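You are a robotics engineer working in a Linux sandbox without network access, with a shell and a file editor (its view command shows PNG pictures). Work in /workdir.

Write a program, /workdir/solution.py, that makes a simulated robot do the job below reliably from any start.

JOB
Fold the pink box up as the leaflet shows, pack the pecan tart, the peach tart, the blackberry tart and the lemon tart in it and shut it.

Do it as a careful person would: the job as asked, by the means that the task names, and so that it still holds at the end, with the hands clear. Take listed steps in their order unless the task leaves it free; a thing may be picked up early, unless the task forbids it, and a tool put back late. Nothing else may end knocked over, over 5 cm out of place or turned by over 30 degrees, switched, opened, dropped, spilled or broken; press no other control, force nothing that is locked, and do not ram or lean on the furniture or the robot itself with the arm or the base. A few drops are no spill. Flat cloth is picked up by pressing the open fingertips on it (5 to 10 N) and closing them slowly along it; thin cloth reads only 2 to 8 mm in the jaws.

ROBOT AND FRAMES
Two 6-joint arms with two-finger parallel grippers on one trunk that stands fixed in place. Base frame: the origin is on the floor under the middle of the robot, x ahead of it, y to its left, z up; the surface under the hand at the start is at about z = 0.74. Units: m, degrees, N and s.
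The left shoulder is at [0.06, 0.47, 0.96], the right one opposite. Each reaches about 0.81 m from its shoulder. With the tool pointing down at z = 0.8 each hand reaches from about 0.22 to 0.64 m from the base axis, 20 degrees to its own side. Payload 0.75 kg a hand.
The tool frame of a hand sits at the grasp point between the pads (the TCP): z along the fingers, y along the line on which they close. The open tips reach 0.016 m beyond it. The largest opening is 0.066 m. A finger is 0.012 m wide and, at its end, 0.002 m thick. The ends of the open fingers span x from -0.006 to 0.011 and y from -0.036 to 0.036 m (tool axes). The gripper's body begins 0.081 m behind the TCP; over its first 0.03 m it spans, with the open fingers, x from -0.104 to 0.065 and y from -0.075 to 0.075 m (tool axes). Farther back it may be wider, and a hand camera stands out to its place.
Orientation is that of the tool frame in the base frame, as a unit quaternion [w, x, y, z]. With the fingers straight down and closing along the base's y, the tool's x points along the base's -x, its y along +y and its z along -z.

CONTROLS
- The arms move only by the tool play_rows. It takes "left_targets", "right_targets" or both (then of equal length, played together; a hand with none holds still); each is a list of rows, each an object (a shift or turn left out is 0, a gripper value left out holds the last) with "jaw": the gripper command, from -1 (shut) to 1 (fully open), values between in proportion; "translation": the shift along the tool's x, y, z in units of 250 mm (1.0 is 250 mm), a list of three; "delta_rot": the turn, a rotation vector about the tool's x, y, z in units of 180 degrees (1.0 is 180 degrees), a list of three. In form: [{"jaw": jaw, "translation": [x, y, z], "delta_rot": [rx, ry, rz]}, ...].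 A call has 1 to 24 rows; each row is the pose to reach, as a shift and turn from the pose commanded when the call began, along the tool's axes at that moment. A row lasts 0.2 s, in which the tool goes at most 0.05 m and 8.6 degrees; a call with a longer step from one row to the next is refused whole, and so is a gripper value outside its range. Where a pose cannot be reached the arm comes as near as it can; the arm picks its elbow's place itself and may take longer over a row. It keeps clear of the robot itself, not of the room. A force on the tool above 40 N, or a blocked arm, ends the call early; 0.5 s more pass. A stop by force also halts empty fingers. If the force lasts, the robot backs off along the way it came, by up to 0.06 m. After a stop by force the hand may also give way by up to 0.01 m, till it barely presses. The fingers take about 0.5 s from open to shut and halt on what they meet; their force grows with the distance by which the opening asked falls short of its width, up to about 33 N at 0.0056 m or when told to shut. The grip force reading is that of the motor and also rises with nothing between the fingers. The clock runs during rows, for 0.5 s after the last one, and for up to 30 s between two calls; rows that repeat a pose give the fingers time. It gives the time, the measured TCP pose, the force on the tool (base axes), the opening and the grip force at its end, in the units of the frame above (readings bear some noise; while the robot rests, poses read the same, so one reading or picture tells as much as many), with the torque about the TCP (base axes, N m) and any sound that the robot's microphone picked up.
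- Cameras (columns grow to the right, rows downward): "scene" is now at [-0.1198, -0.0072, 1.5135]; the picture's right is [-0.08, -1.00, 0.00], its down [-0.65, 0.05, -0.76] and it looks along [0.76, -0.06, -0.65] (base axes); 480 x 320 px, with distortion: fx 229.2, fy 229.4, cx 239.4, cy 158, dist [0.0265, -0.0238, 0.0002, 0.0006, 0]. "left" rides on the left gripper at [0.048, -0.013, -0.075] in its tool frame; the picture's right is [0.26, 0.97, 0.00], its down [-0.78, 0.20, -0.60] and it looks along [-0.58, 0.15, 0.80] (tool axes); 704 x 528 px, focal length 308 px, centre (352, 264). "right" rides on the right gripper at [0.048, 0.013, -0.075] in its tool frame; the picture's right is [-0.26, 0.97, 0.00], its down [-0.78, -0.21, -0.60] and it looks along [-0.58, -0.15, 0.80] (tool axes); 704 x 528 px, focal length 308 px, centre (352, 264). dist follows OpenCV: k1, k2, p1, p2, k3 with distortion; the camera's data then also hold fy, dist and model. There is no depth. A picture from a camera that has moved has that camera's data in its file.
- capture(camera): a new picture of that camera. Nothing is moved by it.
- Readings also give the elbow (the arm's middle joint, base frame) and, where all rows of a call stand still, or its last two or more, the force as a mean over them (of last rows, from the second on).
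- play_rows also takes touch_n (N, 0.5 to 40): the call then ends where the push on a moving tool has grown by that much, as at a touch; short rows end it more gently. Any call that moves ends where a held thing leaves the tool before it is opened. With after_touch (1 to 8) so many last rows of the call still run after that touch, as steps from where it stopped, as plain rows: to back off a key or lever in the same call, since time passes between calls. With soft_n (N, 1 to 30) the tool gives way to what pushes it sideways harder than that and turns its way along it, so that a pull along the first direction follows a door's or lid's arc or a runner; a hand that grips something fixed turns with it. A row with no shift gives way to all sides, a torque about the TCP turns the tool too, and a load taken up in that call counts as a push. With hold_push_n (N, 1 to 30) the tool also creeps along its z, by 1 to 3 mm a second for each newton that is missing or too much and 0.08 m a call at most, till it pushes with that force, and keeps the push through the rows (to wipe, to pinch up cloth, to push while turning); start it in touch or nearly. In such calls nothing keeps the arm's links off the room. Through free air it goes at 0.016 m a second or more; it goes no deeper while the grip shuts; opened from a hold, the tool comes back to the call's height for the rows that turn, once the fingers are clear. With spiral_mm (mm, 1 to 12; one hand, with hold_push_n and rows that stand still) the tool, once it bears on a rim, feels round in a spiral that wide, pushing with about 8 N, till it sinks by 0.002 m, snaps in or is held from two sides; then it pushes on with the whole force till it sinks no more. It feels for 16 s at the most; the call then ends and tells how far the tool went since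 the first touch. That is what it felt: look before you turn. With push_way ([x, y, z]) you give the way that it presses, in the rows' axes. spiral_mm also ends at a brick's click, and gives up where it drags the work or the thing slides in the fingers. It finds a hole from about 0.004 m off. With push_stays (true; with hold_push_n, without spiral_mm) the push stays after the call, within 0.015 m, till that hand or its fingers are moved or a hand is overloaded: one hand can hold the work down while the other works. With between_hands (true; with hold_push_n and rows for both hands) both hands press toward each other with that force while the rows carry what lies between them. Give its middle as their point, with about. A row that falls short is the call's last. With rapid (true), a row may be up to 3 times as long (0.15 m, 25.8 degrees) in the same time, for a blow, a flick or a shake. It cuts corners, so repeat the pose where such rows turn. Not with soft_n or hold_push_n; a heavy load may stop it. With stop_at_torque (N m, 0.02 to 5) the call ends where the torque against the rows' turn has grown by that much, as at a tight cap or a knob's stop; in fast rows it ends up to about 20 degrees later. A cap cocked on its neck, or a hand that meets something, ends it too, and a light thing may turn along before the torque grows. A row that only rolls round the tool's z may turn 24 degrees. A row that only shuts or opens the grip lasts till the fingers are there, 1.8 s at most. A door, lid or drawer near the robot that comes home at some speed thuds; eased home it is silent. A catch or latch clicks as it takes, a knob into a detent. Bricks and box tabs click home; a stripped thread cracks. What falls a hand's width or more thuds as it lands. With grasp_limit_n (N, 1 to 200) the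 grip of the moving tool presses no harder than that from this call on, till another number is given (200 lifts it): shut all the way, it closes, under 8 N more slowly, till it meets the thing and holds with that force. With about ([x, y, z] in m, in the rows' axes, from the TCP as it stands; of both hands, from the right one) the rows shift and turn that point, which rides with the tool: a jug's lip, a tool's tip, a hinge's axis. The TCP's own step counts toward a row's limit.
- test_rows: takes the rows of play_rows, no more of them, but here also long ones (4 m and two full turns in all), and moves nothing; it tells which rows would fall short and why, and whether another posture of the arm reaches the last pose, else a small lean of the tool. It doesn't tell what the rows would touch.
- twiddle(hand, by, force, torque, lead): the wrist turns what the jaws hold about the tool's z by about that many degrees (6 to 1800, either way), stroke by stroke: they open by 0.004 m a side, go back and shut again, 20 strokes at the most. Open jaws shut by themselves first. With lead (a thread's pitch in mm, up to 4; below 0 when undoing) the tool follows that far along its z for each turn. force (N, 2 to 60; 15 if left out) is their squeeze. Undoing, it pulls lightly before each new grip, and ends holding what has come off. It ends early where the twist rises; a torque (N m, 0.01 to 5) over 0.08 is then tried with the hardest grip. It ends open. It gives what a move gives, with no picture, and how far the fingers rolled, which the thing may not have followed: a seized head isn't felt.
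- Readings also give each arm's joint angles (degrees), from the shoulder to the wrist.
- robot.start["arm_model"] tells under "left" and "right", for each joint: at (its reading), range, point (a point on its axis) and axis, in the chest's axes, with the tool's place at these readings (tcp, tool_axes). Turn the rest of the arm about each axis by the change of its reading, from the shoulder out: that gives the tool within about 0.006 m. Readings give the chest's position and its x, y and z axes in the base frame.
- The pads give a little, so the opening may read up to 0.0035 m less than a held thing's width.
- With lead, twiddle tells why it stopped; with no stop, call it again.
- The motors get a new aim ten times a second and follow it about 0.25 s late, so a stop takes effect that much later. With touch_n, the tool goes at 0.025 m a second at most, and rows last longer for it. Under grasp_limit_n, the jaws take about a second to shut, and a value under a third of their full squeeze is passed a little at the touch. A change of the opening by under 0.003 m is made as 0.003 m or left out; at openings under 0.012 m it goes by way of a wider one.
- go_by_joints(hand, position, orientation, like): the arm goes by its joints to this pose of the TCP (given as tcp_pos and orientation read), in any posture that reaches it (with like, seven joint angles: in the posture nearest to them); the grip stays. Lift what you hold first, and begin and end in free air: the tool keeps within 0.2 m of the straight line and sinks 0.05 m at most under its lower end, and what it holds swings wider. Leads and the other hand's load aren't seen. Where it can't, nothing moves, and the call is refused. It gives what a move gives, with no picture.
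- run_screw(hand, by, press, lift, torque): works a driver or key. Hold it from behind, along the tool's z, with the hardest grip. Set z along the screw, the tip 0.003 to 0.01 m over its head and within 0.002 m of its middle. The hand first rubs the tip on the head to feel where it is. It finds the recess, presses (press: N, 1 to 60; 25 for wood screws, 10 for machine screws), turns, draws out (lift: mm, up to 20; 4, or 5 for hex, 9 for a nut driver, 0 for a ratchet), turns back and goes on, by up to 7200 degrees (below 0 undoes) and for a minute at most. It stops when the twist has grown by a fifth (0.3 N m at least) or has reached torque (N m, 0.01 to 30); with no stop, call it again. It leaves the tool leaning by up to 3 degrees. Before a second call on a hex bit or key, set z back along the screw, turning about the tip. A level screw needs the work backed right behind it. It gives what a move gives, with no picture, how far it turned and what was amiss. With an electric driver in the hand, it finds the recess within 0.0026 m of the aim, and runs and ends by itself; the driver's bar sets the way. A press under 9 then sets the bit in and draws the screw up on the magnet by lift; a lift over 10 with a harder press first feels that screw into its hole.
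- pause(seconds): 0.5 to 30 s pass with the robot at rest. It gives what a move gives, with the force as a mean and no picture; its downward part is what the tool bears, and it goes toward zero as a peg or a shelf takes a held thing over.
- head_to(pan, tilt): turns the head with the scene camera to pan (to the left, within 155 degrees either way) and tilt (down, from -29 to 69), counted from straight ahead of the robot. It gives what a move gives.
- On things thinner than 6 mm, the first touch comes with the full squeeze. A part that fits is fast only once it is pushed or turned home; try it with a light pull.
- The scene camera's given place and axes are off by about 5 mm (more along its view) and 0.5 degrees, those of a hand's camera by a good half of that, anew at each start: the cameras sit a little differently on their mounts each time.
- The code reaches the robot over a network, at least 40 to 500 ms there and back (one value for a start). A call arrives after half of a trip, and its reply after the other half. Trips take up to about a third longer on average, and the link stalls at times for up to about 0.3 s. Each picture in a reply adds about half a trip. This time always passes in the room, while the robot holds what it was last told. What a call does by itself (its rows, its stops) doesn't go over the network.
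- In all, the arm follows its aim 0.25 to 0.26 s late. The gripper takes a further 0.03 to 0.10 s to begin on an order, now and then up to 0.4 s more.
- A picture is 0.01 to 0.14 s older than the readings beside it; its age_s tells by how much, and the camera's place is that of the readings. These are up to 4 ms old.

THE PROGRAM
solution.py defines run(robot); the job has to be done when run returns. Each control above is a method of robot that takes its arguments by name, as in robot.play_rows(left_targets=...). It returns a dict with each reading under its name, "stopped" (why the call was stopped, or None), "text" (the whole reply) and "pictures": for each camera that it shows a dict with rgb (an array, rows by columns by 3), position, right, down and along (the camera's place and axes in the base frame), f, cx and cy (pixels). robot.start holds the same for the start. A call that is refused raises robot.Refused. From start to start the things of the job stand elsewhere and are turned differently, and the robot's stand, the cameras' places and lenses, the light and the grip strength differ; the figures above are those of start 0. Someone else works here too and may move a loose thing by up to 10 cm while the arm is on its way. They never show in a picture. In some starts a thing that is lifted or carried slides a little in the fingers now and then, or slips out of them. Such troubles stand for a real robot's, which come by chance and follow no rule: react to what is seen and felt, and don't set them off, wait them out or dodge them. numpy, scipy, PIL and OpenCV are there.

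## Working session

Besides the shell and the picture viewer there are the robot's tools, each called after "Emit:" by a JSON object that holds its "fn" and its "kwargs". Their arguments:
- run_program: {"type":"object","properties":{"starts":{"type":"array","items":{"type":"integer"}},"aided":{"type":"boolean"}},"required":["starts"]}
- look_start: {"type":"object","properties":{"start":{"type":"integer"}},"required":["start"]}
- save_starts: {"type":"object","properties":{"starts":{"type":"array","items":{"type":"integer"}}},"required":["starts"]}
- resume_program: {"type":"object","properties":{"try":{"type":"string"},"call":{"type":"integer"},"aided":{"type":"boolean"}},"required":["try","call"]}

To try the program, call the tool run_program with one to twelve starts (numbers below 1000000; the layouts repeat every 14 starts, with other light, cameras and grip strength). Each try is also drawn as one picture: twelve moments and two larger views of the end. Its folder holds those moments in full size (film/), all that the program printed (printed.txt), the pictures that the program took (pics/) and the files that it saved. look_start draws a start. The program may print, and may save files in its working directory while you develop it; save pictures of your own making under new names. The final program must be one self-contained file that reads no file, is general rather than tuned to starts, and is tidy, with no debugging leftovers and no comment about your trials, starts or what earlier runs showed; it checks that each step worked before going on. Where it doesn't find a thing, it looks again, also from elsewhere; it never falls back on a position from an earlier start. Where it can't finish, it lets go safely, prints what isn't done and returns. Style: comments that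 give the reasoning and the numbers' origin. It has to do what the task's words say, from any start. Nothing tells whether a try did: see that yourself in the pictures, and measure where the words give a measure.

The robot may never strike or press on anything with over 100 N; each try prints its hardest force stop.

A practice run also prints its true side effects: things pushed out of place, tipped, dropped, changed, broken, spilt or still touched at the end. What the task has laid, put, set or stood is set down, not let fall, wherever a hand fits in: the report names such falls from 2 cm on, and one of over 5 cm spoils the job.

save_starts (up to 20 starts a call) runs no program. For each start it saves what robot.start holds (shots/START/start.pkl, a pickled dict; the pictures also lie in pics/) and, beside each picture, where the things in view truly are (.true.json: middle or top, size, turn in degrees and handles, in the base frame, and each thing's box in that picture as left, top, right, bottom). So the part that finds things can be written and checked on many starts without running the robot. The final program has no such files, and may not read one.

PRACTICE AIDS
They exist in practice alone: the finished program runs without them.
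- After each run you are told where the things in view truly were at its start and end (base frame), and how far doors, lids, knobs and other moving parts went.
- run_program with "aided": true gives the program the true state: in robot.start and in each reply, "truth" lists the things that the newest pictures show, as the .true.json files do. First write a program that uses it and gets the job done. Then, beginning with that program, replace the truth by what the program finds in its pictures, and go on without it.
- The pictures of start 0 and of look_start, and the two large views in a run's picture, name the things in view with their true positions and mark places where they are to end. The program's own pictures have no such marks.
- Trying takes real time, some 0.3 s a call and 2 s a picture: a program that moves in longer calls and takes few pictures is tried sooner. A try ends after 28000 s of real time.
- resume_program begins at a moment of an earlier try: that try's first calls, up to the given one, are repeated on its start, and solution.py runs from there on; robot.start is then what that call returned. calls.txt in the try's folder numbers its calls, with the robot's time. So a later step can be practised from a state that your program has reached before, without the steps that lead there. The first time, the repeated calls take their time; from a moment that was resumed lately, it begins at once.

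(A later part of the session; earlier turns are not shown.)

```bash
cd /workdir && sed -n 268,492p p6_steps.py
```

```text
            if self.box.angle[name] > goal - 5:
                return
            if before > goal - 25:
                extra += (goal - self.box.angle[name]) / 0.6
        raise Trouble("the %s doesn't stay up" % name)

    # -- moving the box

    def approach(self, arm, pose, width, within=0.005):
        """Travels to a pose over the box, and makes sure that the box is still where it was."""
        before = self.box
        self.rig.travel(arm, *pose, width)
        if not self.eyes.glance(arm):
            self.eyes.look(arm)
            self.rig.travel(arm, *pose, width)
        if distance(before, self.box) > within:
            raise Moved("the box keeps moving away")

    def route(self, x, y, yaw):
        """Places on the way to a goal, each shifted as far as needed to keep the box off other things."""
        box, stages = self.box, []
        for f in np.linspace(0, 1, 5 + int(abs(yaw - box.yaw) / 10))[1:]:
            stage = box.copy(x=box.x + f * (x - box.x), y=box.y + f * (y - box.y), yaw=box.yaw + f * (yaw - box.yaw))
            # A lid that swings toward the robot must stay short of its trunk.
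            stage.x += max(0.13 - stage.corners()[:, 0].min(), 0)
            while self.eyes.tray_room(stage.corners()) < 0.025 * f:
                stage.y += 0.003
            while self.eyes.leaflet_room(stage.corners()) < 0.015:
                stage.x -= 0.003
            stages.append(stage)
        return stages

    def drag(self, arm, x, y):
        """Slides the flat blank under two fingertips, which grip it better than the table does."""
        rig = self.rig
        rig.park(rig.other(arm))
        for _ in range(6):
            stages = self.route(x, y, self.box.yaw)
            if distance(self.box, stages[-1]) < 0.025:
                return
            # The fingers stand on the blank's middle of mass, so that it doesn't turn.
            spots = [stage.point(0, 0.06, CARD) for stage in (self.box, *stages)]
            across = np.cross(Z, unit(spots[0] - arm.shoulder))

            def path(twist):
                R = hand_axes(-Z, across) @ twist
                return [(against(spot, Z, R), R) for spot in (spots[0] + 0.07 * Z, *spots, spots[-1] + 0.07 * Z)]

            above, first, *slide, clear = path(self.plan([arm], path)[1])
            self.approach(arm, above, OPENING)
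            rig.move(arm, Way(first[0] + 0.005 * Z), Way(*first), Way(push=-14 * Z), Way(), step=0.012)
            rig.move(arm, *[Way(*pose) for pose in slide], Way(), Way(push=0 * Z), Way(*clear), step=0.012)
            self.eyes.box = stages[-1]
            self.eyes.follow(arm)
        raise Trouble("the blank doesn't slide")

    def grip_poses(self, box, name, offset, twist, angle=UPRIGHT):
        """The hand on a side wall that stands upright, 20 mm below its top edge."""
        R, t = box.folded({name: angle}).frames()[name]
        side = X if name == "side+" else -X
        return t + R @ (0.108 * side + offset * Y), R @ hand_axes(-side, Z) @ twist

    def grip(self, arm, pose, held=False):
        """Takes hold of a side wall; held says that the other hand has the box already."""
        rig = self.rig
        if held:
            rig.travel(arm, *backed(pose, 0.06), 0.05)
        else:
            self.approach(arm, backed(pose, 0.06), 0.05)
        rig.move(arm, Way(*pose), Way())
        rig.settle(arm)
        rig.move(arm, Way(width=0.012), Way(), Way(width=0), *[Way()] * 3, grasp_limit_n=200)
        self.note("grip", arm)
        if not 0.0005 < rig.gap(arm) < 0.006:
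            raise Trouble("the side wall was not between the fingers")

    def let_go(self, arm):
        """Takes the push off a hand, opens it a little and draws it back."""
        width = min(self.rig.gap(arm) + 0.026, OPENING)
        self.rig.move(arm, Way(push=0 * Z), Way(), Way(width=width), Way(), Way(), Way(*backed(arm.pose(), 0.07)))

    def plan_carry(self, stages):
        """The arm and its poses for as many of the stages as one grip on a side wall allows."""
        things, others = self.rig.things(), self.eyes.things(None)
        for count in sorted({len(stages), min(len(stages), 10), min(len(stages), 5)}, reverse=True):
            options = []
            for name, arm, flip, lean, offset in product(SIDES, self.rig.arms, (0, 180), range(-30, 31, 10),
                                                         (-0.04, 0, 0.04)):
                twist = turn(Z, flip) @ turn(Y, lean)
                poses = [self.grip_poses(stage, name, offset, twist) for stage in (self.box, *stages[:count])]
                if hand_room(things, *poses[0]) > 0.015:
                    options.append((0.2 * abs(lean) + 50 * abs(offset), arm,
                                    [backed(poses[0], 0.06), *poses, backed(poses[-1], 0.07)], (arm, poses)))
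            with suppress(Trouble):
                return self.rig.choose(options, things=others)
        raise Trouble("no way to take hold of the box")

    def carry(self, x, y, within=0.012):
        """Slides the box by a side wall to a new place, with its lid toward the left."""
        rig = self.rig
        for _ in range(6):
            # The lid swings round on the robot's side: the leaflet stands on the other.
            self.eyes.box = self.box.copy(yaw=(self.box.yaw + 90) % 360 - 90)
            stages = self.route(x, y, 0)
            if distance(self.box, stages[-1]) < within:
                return
            arm, poses = self.plan_carry(stages)
            rig.park(rig.other(arm))
            self.grip(arm, poses[0])
            rig.move(arm, *[Way(*pose) for pose in poses[1:]], Way(), step=0.012, turn_step=4)
            self.note("carried", arm)
            self.let_go(arm)
            self.eyes.box = stages[len(poses) - 2]
            self.eyes.follow(arm, SIDES)
        raise Trouble("the box doesn't get to its place")

    def hold_side(self, arm, name, angle=UPRIGHT, offset=0.04, held=False):
        """Holds a side wall upright and presses the box down by it; the hand leans toward the lid."""
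        options, back, other = [], self.box.axes @ Y, self.rig.other(arm)
        for flip, lean in product((0, 180), range(-40, 41, 5)):
            pose = self.grip_poses(self.box, name, offset, turn(Z, flip) @ turn(Y, lean), angle)
            cost = 0.2 * abs(np.degrees(np.arcsin(-pose[1][:, 2] @ back)) - 30) + 3 * pose[1][:, 0] @ back
            options.append((cost, arm, [backed(pose, 0.06), pose], pose))
        self.grip(arm, self.rig.choose(options, other.outline(other.q)), held)
        self.rig.move(arm, Way(push=-10 * Z))

    # -- folding with one hand while the other holds the box

    def sweep(self, arm, name, most):
        """Pushes an ear or a side round to most degrees with shut fingers, and lets it come back."""
        rig, other = self.rig, self.rig.other(arm)
        start = self.box.angle[name]
        frames = [self.box.folded({name: angle}).frames()[name]
                  for angle in np.r_[np.arange(start - 18, most, 9.0), most]]
        # On the outer face, 16 mm under the top edge; on an ear, 36 mm from its crease.
        spot = vec(0.110 if "+" in name else -0.110,
                   0.1145 if "back" in name else -0.1145 if "front" in name else -0.05, -CARD / 2)
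        inward = unit((arm.shoulder - self.box.middle(name)) * vec(1, 1, 0))
        options = []
        for lean, heading, roll in product(range(0, 36, 5), (0, -30, 30), range(0, 360, 45)):
            R = leaning(turn(Z, heading) @ inward, lean, roll)
            arc = [(against(t + F @ spot, -F[:, 2], R, 0.016), R) for F, t in frames]
            poses = [(arc[0][0] + 0.05 * Z, R), *arc]
            options.append((0.3 * lean + 0.02 * abs(heading), arm, poses[::3] + poses[-1:], poses))
        poses = rig.choose(options, other.outline(other.q))
        rig.travel(arm, *poses[0], 0)
        rig.move(arm, *[Way(*pose) for pose in poses[1:]], *[Way()] * 10)
        self.note("sweep %s %d" % (name, most), arm)
        back = poses[:0:-1][:9]
        rig.move(arm, *[Way(*pose) for pose in back], Way(back[-1][0] + 0.05 * Z))
        self.expect({name: max(start, set_angle(most))})

    def turn_in_ear(self, arm, name, goal):
        extra = 0
        for _ in range(4):
            self.sweep(arm, name, min(bend_for(goal) + extra, 165))
            self.eyes.look(arm, [name, PANELS[name][0]])
            if self.box.angle[name] > goal - 8:
                return
            extra += min((goal - self.box.angle[name]) / 0.6, 15)
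        raise Trouble("the %s doesn't stay in" % name)

    def roll_front(self, worker, holder):
        """Raises the front wall, rolls the inner wall over the ears and clicks its tabs in.

        The ears fit under the wall top only with the sides upright, and the sides spring back
        to 85 degrees. So the holder keeps one side up until the wall top has caught its ear,
        and then goes over to the other side.
        """
        rig = self.rig
        rig.park(worker)
        self.hold_side(holder, "side+", 91)
        box, front = self.box, self.box.axes @ -Y

        def way(twist, y, z, lean, span, push=None):
            R = leaning(front, lean, 0)
            tip = box.point(0, y * MM, z * MM) + span * MM / 2 * R[:, 1]
            return Way(tip + TIP_HALF * abs((R @ twist)[2, 0]) * Z, R @ twist, span * MM, push)

        def poses(twist):
            return [(w.p, w.R) for w in (way(twist, *row) for row in FRONT_UP + FRONT_DOWN)]

        twist = self.plan([worker], poses)[1]
        rig.travel(worker, *poses(twist)[0], 0)
        # Tipped back by 5 degrees, the box holds the inner wall's edge 23 mm up, against the
        # worker's finger, and the edge stays there by friction when the box is set down.
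        (p, R), pivot, T = holder.pose(), box.point(0, 0.0815, 0), turn(box.axes @ X, -5)
        rig.move(holder, Way(push=-3 * Z), Way(pivot + T @ (p - pivot), T @ R), Way(), turn_step=2)
        self.note("tipped", holder)
        stroke = [way(twist, *row, -3 * front * (-190 < row[0] < -60)) for row in FRONT_UP[1:]]
        rig.move(worker, *stroke[:2], Way(), step=0.006)
        self.note("under", worker)
        rig.move(holder, Way(p, R), Way(push=-10 * Z), turn_step=2)
        self.note("set down", worker)
        rig.move(worker, *stroke[2:], step=0.006)
        self.note("level", worker)
        self.let_go(holder)
        self.hold_side(holder, "side-", 91, 0.055, held=True)       # far back, clear of the worker's rail
        self.note("level", worker)
        for row in FRONT_DOWN:
            # Jaws that close during a move make the robot think that it lost a load.
            rig.move(worker, Way(width=row[3] * MM))
            rig.move(worker, way(twist, *row, -4 * Z), step=0.004)
            self.note("down %s" % (row,), worker)
        # The tabs now stand on the floor. Rocking the shut hand forward lifts them by 3 mm, so
        # that they slide to their slots, and rocking it back presses them in.
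        rig.clicks = 0
        rig.move(worker, Way(width=0), *[Way()] * 4, grasp_limit_n=200)
        self.note("squeezed", worker)
        for swing in (5, 8, 11):
            for lean, push in ((swing, 0), (-swing, 8)):
                rocked = way(twist, -71, 15 + 0.2 * lean, lean, 12, -push * Z)
                rig.move(worker, Way(rocked.p, rocked.R, 0, rocked.push), Way(), Way(), turn_step=3)
                self.note("rock %d" % lean, worker)
            if rig.clicks:
                break
        upright = way(twist, -72, 15, 0, 12, -8 * Z)
        rig.move(worker, Way(upright.p, upright.R, 0, upright.push), turn_step=3)
        self.note("upright", worker)
        if not rig.clicks:
            raise Trouble("the inner wall's tabs did not click")
        self.expect({"front wall": 90, "wall top": 82, "inner wall": 98, "side+": 90, "side-": 90,
                     "front ear+": 90, "front ear-": 90})
        self.let_go(holder)
```

```bash
cd /workdir && cat p5_eyes.py p4b_scene.py; cat sm.sh lg.sh mk.sh; ls
```

```text
# How far a hand's camera may be from where it is reckoned (m, rad), before and after calibration.
ROUGH_SLACK = np.repeat([0.008, 0.05], 3)
FINE_SLACK = np.repeat([0.001, 0.004], 3)


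class Eyes:
    """Takes pictures, calibrates the arms by them and keeps track of the box."""

    def __init__(self, rig):
        self.rig = rig
        self.box = None
        self.tarts = []                        # (kind, middle of its crust)
        self.leaflet = self.tray = None        # each a point on the table and axes
        self.lid_loose = False                 # the lid was swung, and may stand at any height
        rig.things = lambda: np.vstack([self.things(box) for box in self.cases()])
        rig.room = self.leaflet_room
        self.blank, self.nominal, self.slack = {}, {}, {}
        for arm in rig.arms:
            view = View(rig.reply["pictures"][arm.name], arm.name)
            p, R = rig.read_tcp(arm)
            self.blank[arm] = view
            self.nominal[arm] = R.T @ (view.t - p) - TIP, R.T @ view.R
            self.slack[arm] = ROUGH_SLACK
        self.mount = dict(self.nominal)

    def cases(self):
        """The ways in which the box may be folded."""
        if not self.lid_loose:
            return [self.box]
        return [self.box.folded({"back wall": wall, "lid": lid, "flap": flap})
                for wall, lid, flap in ((89, 92, 88), (85, 55, 60), (55, 50, 60), (35, 15, 60))]

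    def things(self, box):
        """Points on the tarts, and on those parts of a box that stand up."""
        points = [centre + 0.027 * CIRCLE[::2] for _, centre in self.tarts] + [np.zeros((0, 3))]
        if box:
            Rs, ts = panel_frames(box)
            edges = (np.einsum("nij,nj->ni", Rs[EDGE_PANEL], EDGE_PLACE) + ts[EDGE_PANEL])[::2]
            R, t = box.frames()["lid"]
            points += [edges, t + np.array(list(product((-0.036, 0, 0.036), (0.17, 0.21, 0.25), [0]))) @ R.T]
        points = np.vstack(points)
        return points[points[:, 2] > TABLE + 0.012]

    def leaflet_room(self, points):
        """How far the points are from the leaflet: an A3 sheet that leans back by 25 degrees."""
        foot, axes = self.leaflet
        x, y, z = ((points - foot) @ axes).T
        return np.max([z * sin(25) - x * cos(25), abs(y) - LEAFLET_HALF - 0.02, z - 0.28], axis=0).min()

    def tray_room(self, points):
        """How far the points are, seen from above, from the baking sheet and from the tarts."""
        middle, axes = self.tray
        return min([(abs((points - middle) @ axes)[:, :2].max(1) - 0.095).min()]
                   + [np.linalg.norm((points - centre)[:, :2], axis=1).min() - 0.03 for _, centre in self.tarts
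                      if np.linalg.norm(centre - self.box.point(0, 0, 0)) > 0.075])

    def camera(self, arm, p, R):
        """The place and axes of a hand's camera when the fingertips have this pose."""
        place, axes = self.mount[arm]
        return p + R @ place, R @ axes

    def snap(self, arm):
        picture = self.rig.robot.capture(camera=arm.name)["pictures"][arm.name]
        view = View(picture, arm.name).placed(*self.camera(arm, *self.rig.where(arm)))
        view.arm, view.slack, view.joints = arm, self.slack[arm], self.rig.read_joints(arm)
        return self.masked(view, self.rig.other(arm))

    @staticmethod
    def masked(view, arm):
        """The view without the part that this arm's hand covers."""
        p, R = arm.pose()
        view.clear = view.clear.copy()
        for points in (finger_points(arm.width + 0.006), HAND_BODY):
            pixels, depth = view.project(p + points @ R.T)
            if (depth > 0.03).sum() > 2:
                cv2.fillConvexPoly(view.clear, cv2.convexHull(pixels[depth > 0.03].astype("i4")), 0)
        return view

    def viewpoints(self, arm, target, distance, height):
        """Reachable hand poses that put the target in the part of the picture clear of the fingers."""
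        place, axes = self.mount[arm]
        ray = unit(axes @ vec(0, -0.33, 1))
        other = self.rig.other(arm)
        busy, things = other.outline(other.q), self.rig.things()
        poses = []
        for lean, headings in ((0, [0]), (20, range(0, 360, 45)), (38, range(0, 360, 45))):
            for heading in headings:
                sight = turn(Z, heading) @ vec(sin(lean), 0, -cos(lean))
                for roll in range(0, 360, 45):
                    R = turn(sight, roll) @ hand_axes(sight, Y) @ hand_axes(ray, Y).T
                    p = target - distance * sight - R @ place
                    low = (p + np.vstack([HAND_BODY, 0.035 * Y, -0.035 * Y]) @ R.T)[:, 2].min()
                    if (low > TABLE + height and hand_room(things, p, R, OPENING) > 0.02
                            and self.rig.margin(arm, [(p, R)], busy, things) > 8):
                        poses.append((p, R))
        return poses

    def aim(self, arm, target, creases=(), distance=0.2, avoid=(), boxes=()):
        """Goes to the viewpoint that tells the most, at little travel and unlike those to avoid.

        boxes are other ways in which the box may be folded.
        """
        doubt, height = {**POSE_DOUBT, **dict.fromkeys(creases, 10.0)}, 0.08

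        def worth(pose):
            q = arm.ik(*pose)
            view = self.masked(self.blank[arm].placed(*self.camera(arm, *pose)), self.rig.other(arm))
            view.slack = FINE_SLACK
            novelty = min([np.linalg.norm(q - old) for old in avoid] + [1.5])
            gain = min(promise(view, box, doubt) for box in (*self.cases(), *boxes))
            return gain - 0.5 * np.linalg.norm(q - arm.q) + 3 * novelty

        poses = self.viewpoints(arm, target, distance, height) or self.viewpoints(arm, target, 0.3, height)
        if not poses:
            raise Trouble("no place to look from")
        self.rig.travel(arm, *max(poses, key=worth), OPENING, height)

    def survey(self, arm):
        """Pictures of the flat blank from four unlike postures, each with its camera fitted to it."""
        self.rig.park(self.rig.other(arm))
        spots = sorted((self.box.point(0, y, 0) for y in (-0.08, 0, 0.1, 0.2)),
                       key=lambda spot: np.linalg.norm(spot - arm.shoulder))
        views = []
        for rank in (1, 0, 2 if arm is self.rig.left else 1, 0):
            self.aim(arm, spots[rank], avoid=[view.joints + arm.zero for view in views])
            view = self.snap(arm)
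            view.slack = ROUGH_SLACK
            _, (view,), _ = refine([view], self.box, {}, (30, 30, 20, 12, 8, 5, 3, 2))
            if borne_out([view], self.box, None, 60):
                views.append(view)
        if len(views) < 3:
            raise Trouble("the box is not where it was seen")
        return views

    def calibrate(self):
        """Solves for the joints' zero errors, the cameras' mounts and the blank's place."""
        arms, box = self.rig.arms, self.box
        views = {arm: self.survey(arm) for arm in arms}
        outlines = [Outline(view, box).search(2) for arm in arms for view in views[arm]]
        corners = {arm: np.median([tip_corners(view, arm.name) for view in views[arm]], axis=0) for arm in arms}
        # Zero errors are under a degree at the arm and some degrees at the wrist; then the mount.
        per_arm = np.r_[np.radians([0.7, 0.7, 0.7, 3, 3, 3]), [0.003] * 3, [0.005] * 3]
        spread = np.r_[per_arm, per_arm, 0.03, 0.03, 8]
        zeros = {}

        def misfits(x):
            errors, v = [x], x * spread
            for arm, part in zip(arms, v[:24].reshape(2, 12)):
                place, axes = self.nominal[arm]
                zeros[arm], self.mount[arm] = part[:6], (place + part[6:9], rot(part[9:]) @ axes)
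                tips = views[arm][0].placed(*self.mount[arm]).project(TIP_CORNERS - TIP)[0]
                errors.append(((tips - corners[arm]) / 0.4).ravel())
            self.box = changed(box, dict(zip(POSE_DOUBT, v[24:])))
            frames = panel_frames(self.box)
            for o in outlines:
                t, R = self.camera(o.view.arm, *o.view.arm.fk(o.view.joints + zeros[o.view.arm]))
                errors.append(o.misfit(frames, np.r_[t - o.view.t, rotvec(R @ o.view.R.T)]) * o.clarity / 4)
            return errors

        errors = misfits(least_squares(lambda x: np.concatenate(misfits(x)), np.zeros(len(spread)), loss="soft_l1").x)
        self.note("calibration", [round(float(4 * e.std()), 1) for e in errors[3:]], "prior", abs(errors[0]).max().round(1))
        # Edges fit to about a pixel, unless the blank was moved between two of the pictures.
        if max(4 * e.std() for e in errors[3:]) > 3:
            raise Trouble("the pictures of the box don't agree")
        for arm in arms:
            arm.q, arm.zero = arm.q + zeros[arm] - arm.zero, zeros[arm]
            self.slack[arm] = FINE_SLACK

    def note(self, *words):
        pass

    def overview(self):
        """The scene camera's picture, with both arms out of its way."""
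        for arm in self.rig.arms:
            self.rig.park(arm)
        return View(self.rig.robot.capture(camera="scene")["pictures"]["scene"])

    def find_things(self):
        view = self.overview()
        box, box_score = find_box(view, Box(0.425, 0.15, 0), np.arange(-180, 180, 5), vec(0.225, 0.45))
        *self.leaflet, leaflet_score = find_leaflet(view, box)
        *self.tray, tray_score = find_tray(view)
        self.note("scores", box_score, leaflet_score, tray_score, self.leaflet[0], self.tray[0])
        # What is really there stands out from its surroundings by more than their scatter.
        if min(box_score, leaflet_score, tray_score) < 0.8:
            raise Trouble("the box, the leaflet or the baking sheet is not to be seen")
        self.box = box
        spots = rectangle(-0.043, 0.043, -0.043, 0.043, 0) + (CRUST - TABLE) * Z
        self.tarts = [(None, self.tray[0] + self.tray[1] @ spot) for spot in spots]

    def locate(self):
        """Finds the box again, to about a centimetre, when the hands' cameras have lost it."""
        view, yaws = self.overview(), self.box.yaw + np.arange(-40, 41, 5)
        self.box = max((find_box(view, box, yaws, 0.13) for box in self.cases()), key=lambda found: found[1])[0]

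    def glance(self, arm, creases=()):
        """Measures the box's place and the named creases from where the hand is; tells whether it could."""
        view = self.snap(arm)
        creases = list(dict.fromkeys([*creases, *["back wall", "lid"] * self.lid_loose]))
        for _ in range(2):
            box, self.views, self.doubt = best_fit([measure([view], case, creases) for case in self.cases()])
            if not borne_out(self.views, box, None, 25):
                return False
            unsure = [name for name in creases if not borne_out(self.views, box, carried_by(name), 8)]
            self.box = box.folded({name: self.box.angle[name] for name in unsure})
            if not unsure:
                self.lid_loose = False
                return True
        return False

    def look(self, arm, creases=(), distances=(0.2, 0.2, 0.28, 0.28)):
        """The same from a viewpoint chosen for it, and from others if that one won't do."""
        target = np.mean([self.box.middle(name) for name in ("floor", *creases, *creases)], axis=0)
        tried, boxes = [], []
        for distance in distances:
            self.aim(arm, target, creases, distance, tried, boxes)
            if self.glance(arm, creases):
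                return
            # A flap that doesn't show is most likely edge-on to the camera.
            tried, boxes = tried + [arm.q], [self.box.edge_on(creases, self.views[0].t)]
        raise Trouble("the box is not as it should be")

    def follow(self, arm, creases=()):
        """Measures the box after a move that may have left it far from where it was expected."""
        if not self.glance(arm, creases):
            try:
                self.look(arm, creases, distances=(0.22,))
            except Trouble:
                self.locate()
                self.look(arm, creases)

    def review(self, arm):
        """Measures the box's place, and all flaps that stand up as far as two more pictures show them."""
        self.follow(arm)
        creases, tried = [name for name in CREASES if self.box.middle(name)[2] > TABLE + CARD], []
        for _ in range(2 * bool(creases)):
            self.aim(arm, self.box.point(0, 0.05, 0.02), creases, 0.25, tried)
            self.glance(arm, creases)
            tried.append(arm.q)

    def spot_tarts(self, arm, middle, reach):
        """Notes the tarts that the hand's camera shows round middle, and forgets those that are gone."""
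        view = self.snap(arm)
        middle = vec(*middle[:2], CRUST)
        found = find_tarts(view, self.box, middle, reach)

        def replaced(centre):
            in_sight = view.shows(*view.project(centre + 0.03 * CIRCLE)).mean() > 0.8
            return (in_sight and abs(centre - middle).max() < reach
                    or any(np.linalg.norm(centre - new) < 0.045 for _, new in found))

        self.tarts = [tart for tart in self.tarts if not replaced(tart[1])] + found
        return found

    def search_tarts(self, arm, middle, distance=0.26):
        """The same from the nearest viewpoint over middle."""
        poses = self.viewpoints(arm, vec(*middle[:2], CRUST), distance, 0.06)
        if poses:
            pose = min(poses, key=lambda pose: np.linalg.norm(arm.ik(*pose) - arm.q) + 4 * pose[1][2, 2])
            self.rig.travel(arm, *pose, OPENING)
            self.spot_tarts(arm, middle, 0.14)


# ---------------------------------------------------------------- the table from above

CELL = 0.004
GRID_CORNER, GRID_SHAPE = vec(-0.1, -0.8), (300, 400)
STENCIL = 100                                  # cells from a stencil's middle to its border
LEAFLET_HALF = 0.21                            # half the leaflet's width, as seen from above


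def grid_cells():
    return np.indices(GRID_SHAPE).reshape(2, -1).T * CELL + GRID_CORNER


def from_above(view, layer, height):
    """A picture's layer laid out on a level plane over the table: rows along x, columns along y."""
    cells = grid_cells()
    pixels, _ = view.project(np.c_[cells, np.full(len(cells), TABLE + height)])
    return view.sample(layer, pixels).reshape(GRID_SHAPE)


def stencil(shapes):
    """Paints (outline, value) pairs in their order; outlines are in m from the stencil's middle."""
    image = np.zeros((2 * STENCIL + 1,) * 2, "u1")
    for outline, value in shapes:
        cv2.fillPoly(image, [((outline[:, 1::-1] / CELL + STENCIL) * 16).astype("i4")], value, shift=4)
    return image


def rim(image, cells):
    """A band round all that is painted."""
    return (cv2.dilate(image, cv2.getStructuringElement(cv2.MORPH_ELLIPSE, (2 * cells + 1,) * 2)) > 0) & (image == 0)


def rectangle(x0, x1, y0, y1, yaw):
    return np.array([(x0, y0, 0), (x1, y0, 0), (x1, y1, 0), (x0, y1, 0)]) @ turn(Z, yaw).T


def best_match(image, pattern, yaws, low, high):
    """Where between low and high the image is highest in pattern(yaw)[0] against pattern(yaw)[1].

    Returns the contrast, in units of the scatter within both regions, and x, y and yaw.
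    """
    cells = grid_cells()
    allowed = ((cells > low) & (cells < high)).all(1)
    best = (-np.inf,)
    for yaw in yaws:
        means, scatter = [], 0.05 ** 2
        for region in pattern(yaw):
            kernel = region.astype("f4") / max(region.sum(), 1)
            means.append(cv2.filter2D(image, -1, kernel))
            scatter = scatter + cv2.filter2D(image ** 2, -1, kernel) - means[-1] ** 2
        score = np.where(allowed, ((means[0] - means[1]) / np.sqrt(scatter)).ravel(), -np.inf)
        best = max(best, (score.max(), *cells[score.argmax()], yaw))
    return best


def card_level(view, shaded=False):
    """How unlike the table each place is: lit card and paper outshine wood, and card in shade is pinker."""
    layers = [from_above(view, layer, CARD) for layer in (view.light, view.pink)]
    light, pink = (layer - np.percentile(layer[110:170, 120:320], 35) for layer in layers)
    return np.maximum(light, np.clip(7 * (pink - 0.04), 0, 0.7) * shaded)


def find_box(view, box, yaws, reach):
    """The box's place in the scene picture, within reach of the given one and with its creases as given."""
    def pattern(yaw):
        shapes = []
        for name, (R, t) in box.copy(yaw=yaw).frames().items():
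            corners = t + PANELS[name][1] @ R[:, :2].T
            cast = view.t + (corners - view.t) * (view.t[2] - TABLE - CARD) / (view.t[2] - corners[:, 2:])
            shapes.append((cast - box.point(0, 0, 0), 1))
        image = stencil(shapes)
        return image > 0, rim(image, 5)

    level = card_level(view, shaded=box.angle["side+"] > 30)
    place = vec(box.x, box.y)
    _, *place, yaw = best_match(level, pattern, yaws, place - reach, place + reach)
    score, x, y, yaw = best_match(level, pattern, yaw + np.arange(-4, 4.1), vec(*place) - 0.03, vec(*place) + 0.03)
    return box.copy(x=x, y=y, yaw=wrap(yaw)), score


def find_leaflet(view, box):
    """The middle of the leaflet's foot, and the way it faces: a white sheet behind the flat blank."""
    def pattern(yaw):
        sheet = stencil([(rectangle(0, 0.2, -LEAFLET_HALF, LEAFLET_HALF, yaw), 1)])
        front = stencil([(rectangle(-0.03, 0.06, -0.27, 0.27, yaw), 1)]) > 0
        return front & (sheet > 0), front & rim(sheet, 6)

    level = card_level(view)
    blank = stencil([(np.c_[outline, np.zeros(len(outline))] @ box.axes.T, 1) for _, outline in PANELS.values()])
    rows, columns = np.nonzero(cv2.dilate(blank, np.ones((5, 5), "u1")))
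    row, column = np.round((vec(box.x, box.y) - GRID_CORNER) / CELL).astype(int) - STENCIL
    level[rows + row, columns + column] = level.min()
    score, x, y, yaw = best_match(level, pattern, range(-30, 31, 3), (0.45, -0.3), (0.85, 0.5))
    return vec(x, y, TABLE), turn(Z, yaw), score


def find_tray(view):
    """The baking sheet's middle and axes: four warm spots, 82 by 90 mm apart, on grey, on warm wood."""
    def places(yaw):
        return rectangle(-0.041, 0.041, -0.045, 0.045, yaw)

    def pattern(yaw):
        image = stencil([(rectangle(-0.085, 0.085, -0.095, 0.095, yaw), 1)]
                        + [(place + radius * CIRCLE, value) for radius, value in ((0.036, 2), (0.024, 3))
                           for place in places(yaw)])
        return (image == 3) | rim(image, 3), image == 1

    warmth = np.log((view.smooth[..., 0] + 12) / (view.smooth[..., 2] + 12))
    score, x, y, yaw = best_match(from_above(view, warmth, 0.015), pattern, range(0, 180, 6), (0.25, -0.6), (0.8, 0.1))
    return vec(x, y, TABLE), turn(Z, yaw), score


CIRCLE = np.array([turn(Z, angle) @ X for angle in range(0, 360, 10)])
# summary of the newest run's logs: sh sm.sh [run number]
r=${1:-$(ls runs | tail -1 | cut -c1-3)}
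for d in runs/${r}_*; do echo "== $d"; grep -E "TROUBLE|GAVE|STOP|Error|File|END|DONE shut|TEXT|MOVED" $d/log.txt | grep -v "left the tool" | cut -c1-${2:-230} | head -${3:-14}; grep -E "^CK" $d/log.txt | awk '{printf "%s:%s ",$2,$4}'; echo; done
# sh lg.sh RUN[_startN] FROMCALL TOCALL [drop-regex] [width]
d=$(ls -d runs/$1* | tail -1)
awk -v a=${2:-0} -v b=${3:-9999} '/^#[0-9]+/{n=substr($1,2)+0} n>=a&&n<=b' $d/log.txt | sed -E "s/${4:-ZZZZ}//g; s/\.0([ )])/\1/g; s/ +/ /g; s/stopped in row/row/; s/\(the readings.*//" | cut -c1-${5:-170}
cat p1_core.py p3_box.py p4_vis.py p4b_scene.py p4c_tarts.py p5_eyes.py p6_steps.py dbgv.py dev2.py $1 > solution.py; python3 -m py_compile solution.py
L.py
__pycache__
cal.pkl
dbg
dbgv.py
dev1.py
dev2.py
dry.py
e1.py
e2.py
e3.py
kin0.py
klib.py
lg.sh
lib0.py
mk.sh
mont.py
off.py
ol.py
old
p1_core.py
p3_box.py
p4_vis.py
p4b_scene.py
p4c_tarts.py
p5_eyes.py
p6_steps.py
pics
pl.py
rect.py
runs
sc.py
shots
sm.sh
solution.py
start0
t1.py
t10.py
t11.py
t12.py
t13.py
t2.py
t3.py
t4.py
t5.py
t6.py
t7.py
t8.py
t9.py
t9b.py
vis0.py
```

```bash
cd /workdir && cat p1_core.py | sed -n 1,425p
```

```text
import copy
import re
from contextlib import suppress
from itertools import product

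import cv2
import numpy as np
from scipy.ndimage import map_coordinates
from scipy.optimize import least_squares
from scipy.spatial.transform import Rotation

MM = 0.001
TABLE = 0.74
X, Y, Z = np.eye(3)


class Trouble(Exception):
    """A step did not come off; the caller looks again and retries or gives up."""


class Moved(Trouble):
    """The box is not where a step was planned for; it has been measured again."""


class Stopped(Trouble):
    """The robot ended a move early: too much force, or the held thing left the fingers."""


# ---------------------------------------------------------------- geometry

def vec(*values):
    return np.array(values, float)


def unit(v):
    return v / np.linalg.norm(v)


def sin(degrees):
    return np.sin(np.radians(degrees))


def cos(degrees):
    return np.cos(np.radians(degrees))


def rot(rotvec):
    return cv2.Rodrigues(np.array(rotvec, float))[0]


def turn(axis, degrees):
    return rot(axis * np.radians(degrees))


def rotvec(R):
    return Rotation.from_matrix(R).as_rotvec()


def wrap(degrees):
    return (degrees + 180) % 360 - 180


def hand_axes(fingers, closing):
    """Tool orientation from the way the fingers point and the line on which they close."""
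    z = unit(fingers)
    y = unit(closing - z * (closing @ z))
    return np.stack([np.cross(y, z), y, z], 1)


# ---------------------------------------------------------------- the arm

# Link lengths are those of robot.start["arm_model"].
UPPER_ARM = vec(0.06, 0, 0.3)
FOREARM = 0.3
WRIST_TO_TCP = 0.1997
JOINTS = [0, 1, 3, 4, 5, 6]                    # the third of the seven readings is a dummy
Q_LOW = np.radians([-175, -104, 2, -175, -105, -175])
Q_HIGH = np.radians([175, 70, 178, 175, 126, 175])
# The joints are springs with dry friction, measured by coming to postures from both sides:
# each stops short of its command by BAND (rad, more under load) and hangs by SAG per N m of
# the links' weight. STIFFNESS (N m/rad) turns a wanted push into an overshoot of the command.
BAND = np.radians([0.16, 0.2, 0.15, 0.16, 0.19, 0.15])
BAND_PER_LOAD = np.radians([0, 0.082, 0.07, 0, 0, 0])
SAG = np.radians([0, 0.145, 0.135, 0.5, 0.3, 0])
STIFFNESS = vec(66, 280, 280, 20, 60, 20)
OPENING = 0.066
TIP = vec(0.0034, 0, 0.0167)                   # midway between the fingertips, from the TCP
TIP_HALF = 0.005                               # half the width of a fingertip


# The hand's rail, its two cameras and the wrist, from the tip (mm): x range, half width, z range.
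BLOCKS = [((-28, 22), 75, (-132, -98)), ((-107, -63), 22, (-172, -112)),
          ((42, 62), 24, (-107, -87)), ((-35, 35), 40, (-240, -150))]
HAND_BODY = MM * np.array([(x, y, z) for xs, side, zs in BLOCKS for x in xs
                           for y in np.linspace(-side, side, 2 + side // 25) for z in zs])


def finger_points(width, heights=(0, 0.02, 0.045, 0.07)):
    """Corners of the fingers, which widen by 0.3 a side and thicken by 0.36 per unit from the tip."""
    return np.array([(x * (TIP_HALF + 0.3 * h), y * (width / 2 + t), -h)
                     for h in heights for t in (0.07 * h, 0.002 + 0.36 * h) for x in (-1, 1) for y in (-1, 1)])


def hand_room(points, p, R, width=None):
    """How far the points are from the hand's body, and from its fingers if their opening is given."""
    x, y, z = ((points - p) @ R).T / MM
    gaps = [[x0 - x, x - x1, abs(y) - side, z0 - z, z - z1] for (x0, x1), side, (z0, z1) in BLOCKS]
    if width is not None:
        gaps.append([abs(x) - TIP_HALF / MM + 0.3 * z, abs(y) - width / 2 / MM - 2 + 0.36 * z, z, z, -100 - z])
    return MM * np.max(gaps, axis=1).min(initial=1000)


def _about_y(a):
    return np.array([[np.cos(a), 0, np.sin(a)], [0, 1, 0], [-np.sin(a), 0, np.cos(a)]])


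def _about_z(a):
    return np.array([[np.cos(a), -np.sin(a), 0], [np.sin(a), np.cos(a), 0], [0, 0, 1]])


class Arm:
    """Kinematics of one arm and what it was last told. Poses are those of the fingertips."""

    def __init__(self, name):
        self.name = name
        self.sign = -1.0 if name == "left" else 1.0
        self.shoulder = vec(0.06, -0.47 * self.sign, 0.96)
        self.zero = np.zeros(6)                # true joint angles less their readings
        self.trim = np.zeros(6)                # what settling has added to the command
        self.way = np.zeros(6)                 # -1 or 1: the way each joint last went
        self.q = None                          # true joint angles aimed at
        self.sent = None                       # TCP pose last commanded
        self.adrift = True                     # that pose is known to some millimetres only
        self.width = OPENING
        self.push = np.zeros(3)

    def chain(self, q):
        """Tip position, orientation, and each joint's axis and a point on it."""
        waist = _about_z(self.sign * q[0])
        upper = waist @ _about_y(q[1])
        fore = upper @ _about_y(q[2])
        rolled = fore @ _about_z(self.sign * q[3])
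        R = rolled @ _about_y(q[4]) @ _about_z(self.sign * q[5])
        elbow = self.shoulder + upper @ UPPER_ARM
        wrist = elbow + fore[:, 2] * FOREARM
        axes = [self.sign * Z, waist[:, 1], waist[:, 1], self.sign * fore[:, 2], rolled[:, 1],
                self.sign * R[:, 2]]
        points = [self.shoulder, self.shoulder, elbow, wrist, wrist, wrist]
        return wrist + R @ (TIP + WRIST_TO_TCP * Z), R, np.array(axes), np.array(points)

    def fk(self, q):
        return self.chain(q)[:2]

    def place_wrist(self, wrist):
        """The first three joint angles, elbow up; None when out of reach."""
        w = wrist - self.shoulder
        upper = np.linalg.norm(UPPER_ARM)
        c = (w @ w - upper ** 2 - FOREARM ** 2) / (2 * upper * FOREARM)
        if c > 0.9999:
            return None
        bend, crook = np.arccos(c), np.arctan2(UPPER_ARM[0], UPPER_ARM[2])
        pitch = (np.arctan2(np.hypot(w[0], w[1]), w[2]) - crook
                 - np.arctan2(FOREARM * np.sin(bend), upper + FOREARM * np.cos(bend)))
        return vec(self.sign * np.arctan2(w[1], w[0]), pitch, bend + crook)

    def ik(self, p, R):
        """Joint angles with the wrist bent downward; None when out of reach."""
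        q = self.place_wrist(p - R @ (TIP + WRIST_TO_TCP * Z))
        if q is None:
            return None
        M = (_about_z(self.sign * q[0]) @ _about_y(q[1] + q[2])).T @ R
        return np.r_[q, self.sign * np.arctan2(M[1, 2], M[0, 2]), np.arccos(np.clip(M[2, 2], -1, 1)),
                     self.sign * np.arctan2(M[2, 1], -M[2, 0])]

    def pose(self):
        return self.fk(self.q)

    def command(self, q, push):
        """The TCP pose to ask for so that the arm comes to rest at q, pushing with push."""
        self.way = np.clip(self.way + (q - self.q) / np.radians(0.1), -1, 1)
        self.q, self.push = q, push
        p, R, axes, points = self.chain(q)
        links = ((0.8, points[1:3].mean(0), 2), (0.75, points[2:4].mean(0), 3), (0.9, points[3] + 0.09 * R[:, 2], 6))
        load = sum(-9.81 * mass * np.cross(axes, centre - points)[:, 2] * (np.arange(6) < joints)
                   for mass, centre, joints in links)
        effort = np.cross(axes, p - points) @ push
        lead = self.way * (BAND + BAND_PER_LOAD * abs(effort - load)) - SAG * load + effort / STIFFNESS + self.trim
        p, R = self.fk(q - self.zero + lead)
        return p - R @ TIP, R

    def outline(self, q):
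        """Points that stand for the hand and the forearm in checks of clearance."""
        p, R, _, points = self.chain(q)
        return np.vstack([p + HAND_BODY @ R.T, p, p - 0.05 * R[:, 2], np.linspace(points[2], points[3], 5)])


class Way:
    """A waypoint: tip position, orientation, jaw opening and push; None keeps the last value."""

    def __init__(self, p=None, R=None, width=None, push=None):
        self.p, self.R, self.width, self.push = p, R, width, push


class Rig:
    """Moves the arms. All poses are true ones in the base frame."""

    def __init__(self, robot):
        self.robot = robot
        self.reply = robot.start
        self.clicks = 0
        self.left, self.right = self.arms = Arm("left"), Arm("right")
        self.room = lambda points: 1.0          # how far points are from the leaflet
        self.things = lambda: np.zeros((0, 3))  # points of all that stands on the table
        for arm in self.arms:
            self.resync(arm)

    def other(self, arm):
        return self.right if arm is self.left else self.left

    def read_tcp(self, arm):
        w, x, y, z = self.reply[arm.name + "_orientation"]
        return np.array(self.reply[arm.name + "_tcp_pos"]), Rotation.from_quat([x, y, z, w]).as_matrix()

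    def read_joints(self, arm):
        """From the pose, which is given more finely than the joint angles are."""
        p, R = self.read_tcp(arm)
        q = arm.ik(p + R @ TIP, R)
        return np.radians(self.reply[arm.name + "_joint angles"])[JOINTS] if q is None else q

    def where(self, arm):
        return arm.fk(self.read_joints(arm) + arm.zero)

    def gap(self, arm):
        return self.reply[arm.name + "_width"]

    def force(self, arm):
        return np.linalg.norm(self.reply[arm.name + "_ft_force"])

    def resync(self, arm, moving=False):
        """After a stop the measured pose is the commanded one.

        A hand that moved then sags by up to 10 mm before it is read, unless something bears it.
        """
        arm.q, arm.way, arm.adrift = self.read_joints(arm) + arm.zero, np.zeros(6), True
        p, R = self.read_tcp(arm)
        borne = arm.command(arm.q, -self.reply[arm.name + "_ft_force"][2] * Z)[0] - p
        sag = arm.command(arm.q, np.zeros(3))[0] - p
        arm.sent = p + moving * sag * np.clip(borne[2] / sag[2], 0, min(1, 0.01 / np.linalg.norm(sag))), R

    def anchor(self, arm):
        """Rows are relative, so fix the commanded pose by an absolute move where the arm stands."""
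        p, R = arm.command(arm.q, np.zeros(3))
        x, y, z, w = Rotation.from_matrix(R).as_quat()
        like = np.insert(np.degrees(arm.q - arm.zero), 2, 0)
        self.reply = self.robot.go_by_joints(hand=arm.name, position=list(p), orientation=[w, x, y, z],
                                             like=list(like))
        arm.sent, arm.adrift = (p, R), False

    # -- planning

    def margin(self, arm, poses, other=None, things=None):
        """The least room that the poses leave, in degrees at the joints and in mm round the hand."""
        worst, last = np.inf, None
        things = self.things() if things is None else things
        for p, R in poses:
            q = arm.ik(p, R)
            if q is None or (last is not None and abs(q - last)[[3, 5]].max() > 2.5):
                return -np.inf
            last = q
            read = q - arm.zero
            points = arm.outline(q)
            # The robot's own plate ends at x = 0.18 and its top is at z = 0.83.
            plate = np.maximum(points[:, 0] - 0.19, points[:, 2] - 0.86)
            room = min(plate.min(), self.room(points), points[:len(HAND_BODY), 2].min() - TABLE,
                       hand_room(things, p, R))
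            if other is not None:
                room = min(room, np.linalg.norm(points[:, None] - other[None], axis=2).min() - 0.035)
            # A shoulder degree is worth about three of the others; a wrist under 15 degrees is near singular.
            worst = min(worst, room / MM, np.degrees(min((read - Q_LOW).min(), 3 * (Q_HIGH - read)[1],
                                                         (Q_HIGH - read).min(), read[4] - 0.2, read[2] - 0.45)))
        return worst

    def choose(self, options, other=None, things=None, enough=12):
        """Of (cost, arm, poses, result) options the cheapest with room enough, else the roomiest."""
        best, best_score = None, -np.inf
        things = self.things() if things is None else things
        for cost, arm, poses, result in sorted(options, key=lambda option: option[0]):
            if enough - cost <= best_score:
                break
            room = self.margin(arm, poses, other, things)
            if room > 0 and min(room, enough) - cost > best_score:
                best, best_score = result, min(room, enough) - cost
        if best is None:
            raise Trouble("no way to reach the work")
        return best

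    # -- moving

    def steps(self, arm, ways, step, turn_step):
        """The waypoints cut into rows of (joint angles, opening, push)."""
        p0, R0 = arm.pose()
        width0, push0, rows = arm.width, arm.push, []
        for way in ways:
            p, R, width, push = (old if new is None else new for old, new in
                                 zip((p0, R0, width0, push0), (way.p, way.R, way.width, way.push)))
            spin = rotvec(R0.T @ R)
            count = 1 + int(max(np.linalg.norm(p - p0) / step, np.degrees(np.linalg.norm(spin)) / turn_step,
                                np.linalg.norm(push - push0) / 6) - 1e-6)
            for f in np.arange(1, count + 1) / count:
                q = arm.ik(p0 + f * (p - p0), R0 @ rot(f * spin))
                if q is None:
                    raise Trouble("a move leads out of reach")
                rows.append((q, width0 + f * (width - width0) if width * width0 else width,
                             push0 + f * (push - push0)))
            p0, R0, width0, push0 = p, R, width, push
        return rows

    @staticmethod
    def split(tracks):
        """Cuts rows that would step farther than a row may (0.05 m, 8.6 degrees)."""
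        last = {arm: arm.sent for arm in tracks}
        result = {arm: [] for arm in tracks}
        for row in zip(*tracks.values()):
            moves = [(arm, p - last[arm][0], rotvec(last[arm][1].T @ R), width)
                     for arm, (p, R, width) in zip(tracks, row)]
            count = 1 + int(max(max(np.linalg.norm(shift) / 0.047, np.linalg.norm(spin) / 0.143)
                                for _, shift, spin, _ in moves))
            for arm, shift, spin, width in moves:
                p0, R0 = last[arm]
                result[arm] += [(p0 + f * shift, R0 @ rot(f * spin), width)
                                for f in np.arange(1, count + 1) / count]
                last[arm] = result[arm][-1][:2]
        return result

    def play(self, plans, carrying=False, **options):
        """Plays rows of (joint angles, opening, push) for one arm or both."""
        count = max(len(rows) for rows in plans.values())
        tracks = {}
        for arm, rows in plans.items():
            tracks[arm] = [(*arm.command(q, push), width)
                           for q, width, push in rows + rows[-1:] * (count - len(rows))]
            arm.width = rows[-1][1]
        while all(tracks.values()):
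            tracks, targets = self.split(tracks), {}
            for arm, track in tracks.items():
                p0, R0 = arm.sent
                targets[arm.name + "_targets"] = [
                    {"translation": list(R0.T @ (p - p0) / 0.25), "delta_rot": list(rotvec(R0.T @ R) / np.pi),
                     "jaw": float(2 * width / OPENING - 1)} for p, R, width in track[:24]]
                arm.sent = track[:24][-1][:2]
            self.reply = self.robot.play_rows(**targets, **options)
            self.clicks += "".join(re.findall(r"heard:.*", self.reply["text"])).count("click")
            done, reason = 24, self.reply["stopped"]
            for arm in tracks:
                # A row that falls short sets the commanded pose back to where the hand got.
                if arm.name + " hand out of reach" in self.reply["text"]:
                    arm.sent, arm.adrift = self.read_tcp(arm), True
            if reason:
                aims = {arm: (arm.q, arm.way, arm.push, arm.sent) for arm in self.arms}
                for arm in self.arms:
                    self.resync(arm, arm in tracks)
                # While folding, the robot takes card that slides off a pad for a load that was lost.
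                row = re.search(r"row (\d+).*left the tool", reason)
                if carrying or not row:
                    raise Stopped("the arm was stopped: %s" % reason)
                done, count = max(int(row.group(1)) - 1, 1), len(next(iter(tracks.values())))
                for arm, (arm.q, arm.way, arm.push, sent) in aims.items():
                    tracks.setdefault(arm, [(*sent, arm.width)] * count)
            tracks = {arm: track[done:] for arm, track in tracks.items()}

    def move(self, arm, *ways, step=0.02, turn_step=5, **options):
        self.play({arm: self.steps(arm, ways, step, turn_step)}, **options)

    def travel(self, arm, p, R, width=None, height=0.075, **options):
        """To a pose in free air: over all things on the table, with no part of the hand under height."""
        goal = arm.ik(p, R)
        if goal is None:
            raise Trouble("a pose is out of reach")
        if arm.adrift:
            self.anchor(arm)
        shares, things = np.linspace(0, 1, 121), self.things()
        wrists = np.linspace(*[arm.chain(q)[3][3] for q in (arm.q, goal)], len(shares))
        hands = np.linspace(arm.q[3:], goal[3:], len(shares))
        needs = []
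        for wrist, hand in zip(wrists, hands):
            points = arm.outline(np.r_[arm.place_wrist(wrist), hand])
            over = np.linalg.norm(points[:, None, :2] - things[:, :2], axis=2) < 0.05
            needs.append(max(TABLE + height - points[:, 2].min(),
                             (over * (things[:, 2] + 0.015 - points[:, 2:])).max(initial=0)))
        # Rise ahead of need, and steeply at both ends. A raised wrist is drawn in to stay within reach.
        lifts = np.minimum((needs - abs(shares[:, None] - shares)).max(1), 3 * np.minimum(shares, 1 - shares))
        path = []
        for wrist, hand, lift in zip(wrists - arm.shoulder, hands, lifts):
            reach = max(np.linalg.norm(wrist), 0.58)
            wrist = wrist + lift * Z
            path.append(np.r_[arm.place_wrist(arm.shoulder + wrist * min(1, reach / np.linalg.norm(wrist))), hand])
        poses = [arm.fk(q) for q in path]
        length = np.r_[0, np.cumsum([max(np.linalg.norm(b[0] - a[0]) / 0.03,
                                         np.linalg.norm(rotvec(a[1].T @ b[1])) / 0.095, 1e-6)
                                     for a, b in zip(poses, poses[1:])])]
        marks = np.linspace(0, length[-1], int(length[-1]) + 2)[1:]
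        path = np.array(path)
        width = arm.width if width is None else width
        arm.trim = np.zeros(6)
        self.play({arm: [(vec(*(np.interp(m, length, column) for column in path.T)), width, np.zeros(3))
                         for m in marks]}, **options)
        if arm.adrift or np.linalg.norm(self.where(arm)[0] - p) > 0.012:
            self.anchor(arm)

    def settle(self, arm, **options):
        """Works off what friction has left of the last move."""
        for _ in range(2):
            if np.linalg.norm(self.where(arm)[0] - arm.pose()[0]) < 0.0015:
                return
            miss = np.clip(arm.q - arm.zero - self.read_joints(arm), -0.01, 0.01)
            off = abs(miss) > np.radians(0.08)
            arm.trim = arm.trim + 0.7 * miss * off
            arm.way = np.where(off, np.sign(miss), arm.way)
            self.move(arm, Way(), Way(), **options)

    def park(self, arm):
        """High over its own side of the table, out of the other arm's and the scene camera's way."""
        p = vec(0.33, -0.44 * arm.sign, 0.98)
        if np.linalg.norm(arm.pose()[0] - p) > 0.01:
            self.travel(arm, p, hand_axes(-Z, Y), OPENING, height=0.12)
```

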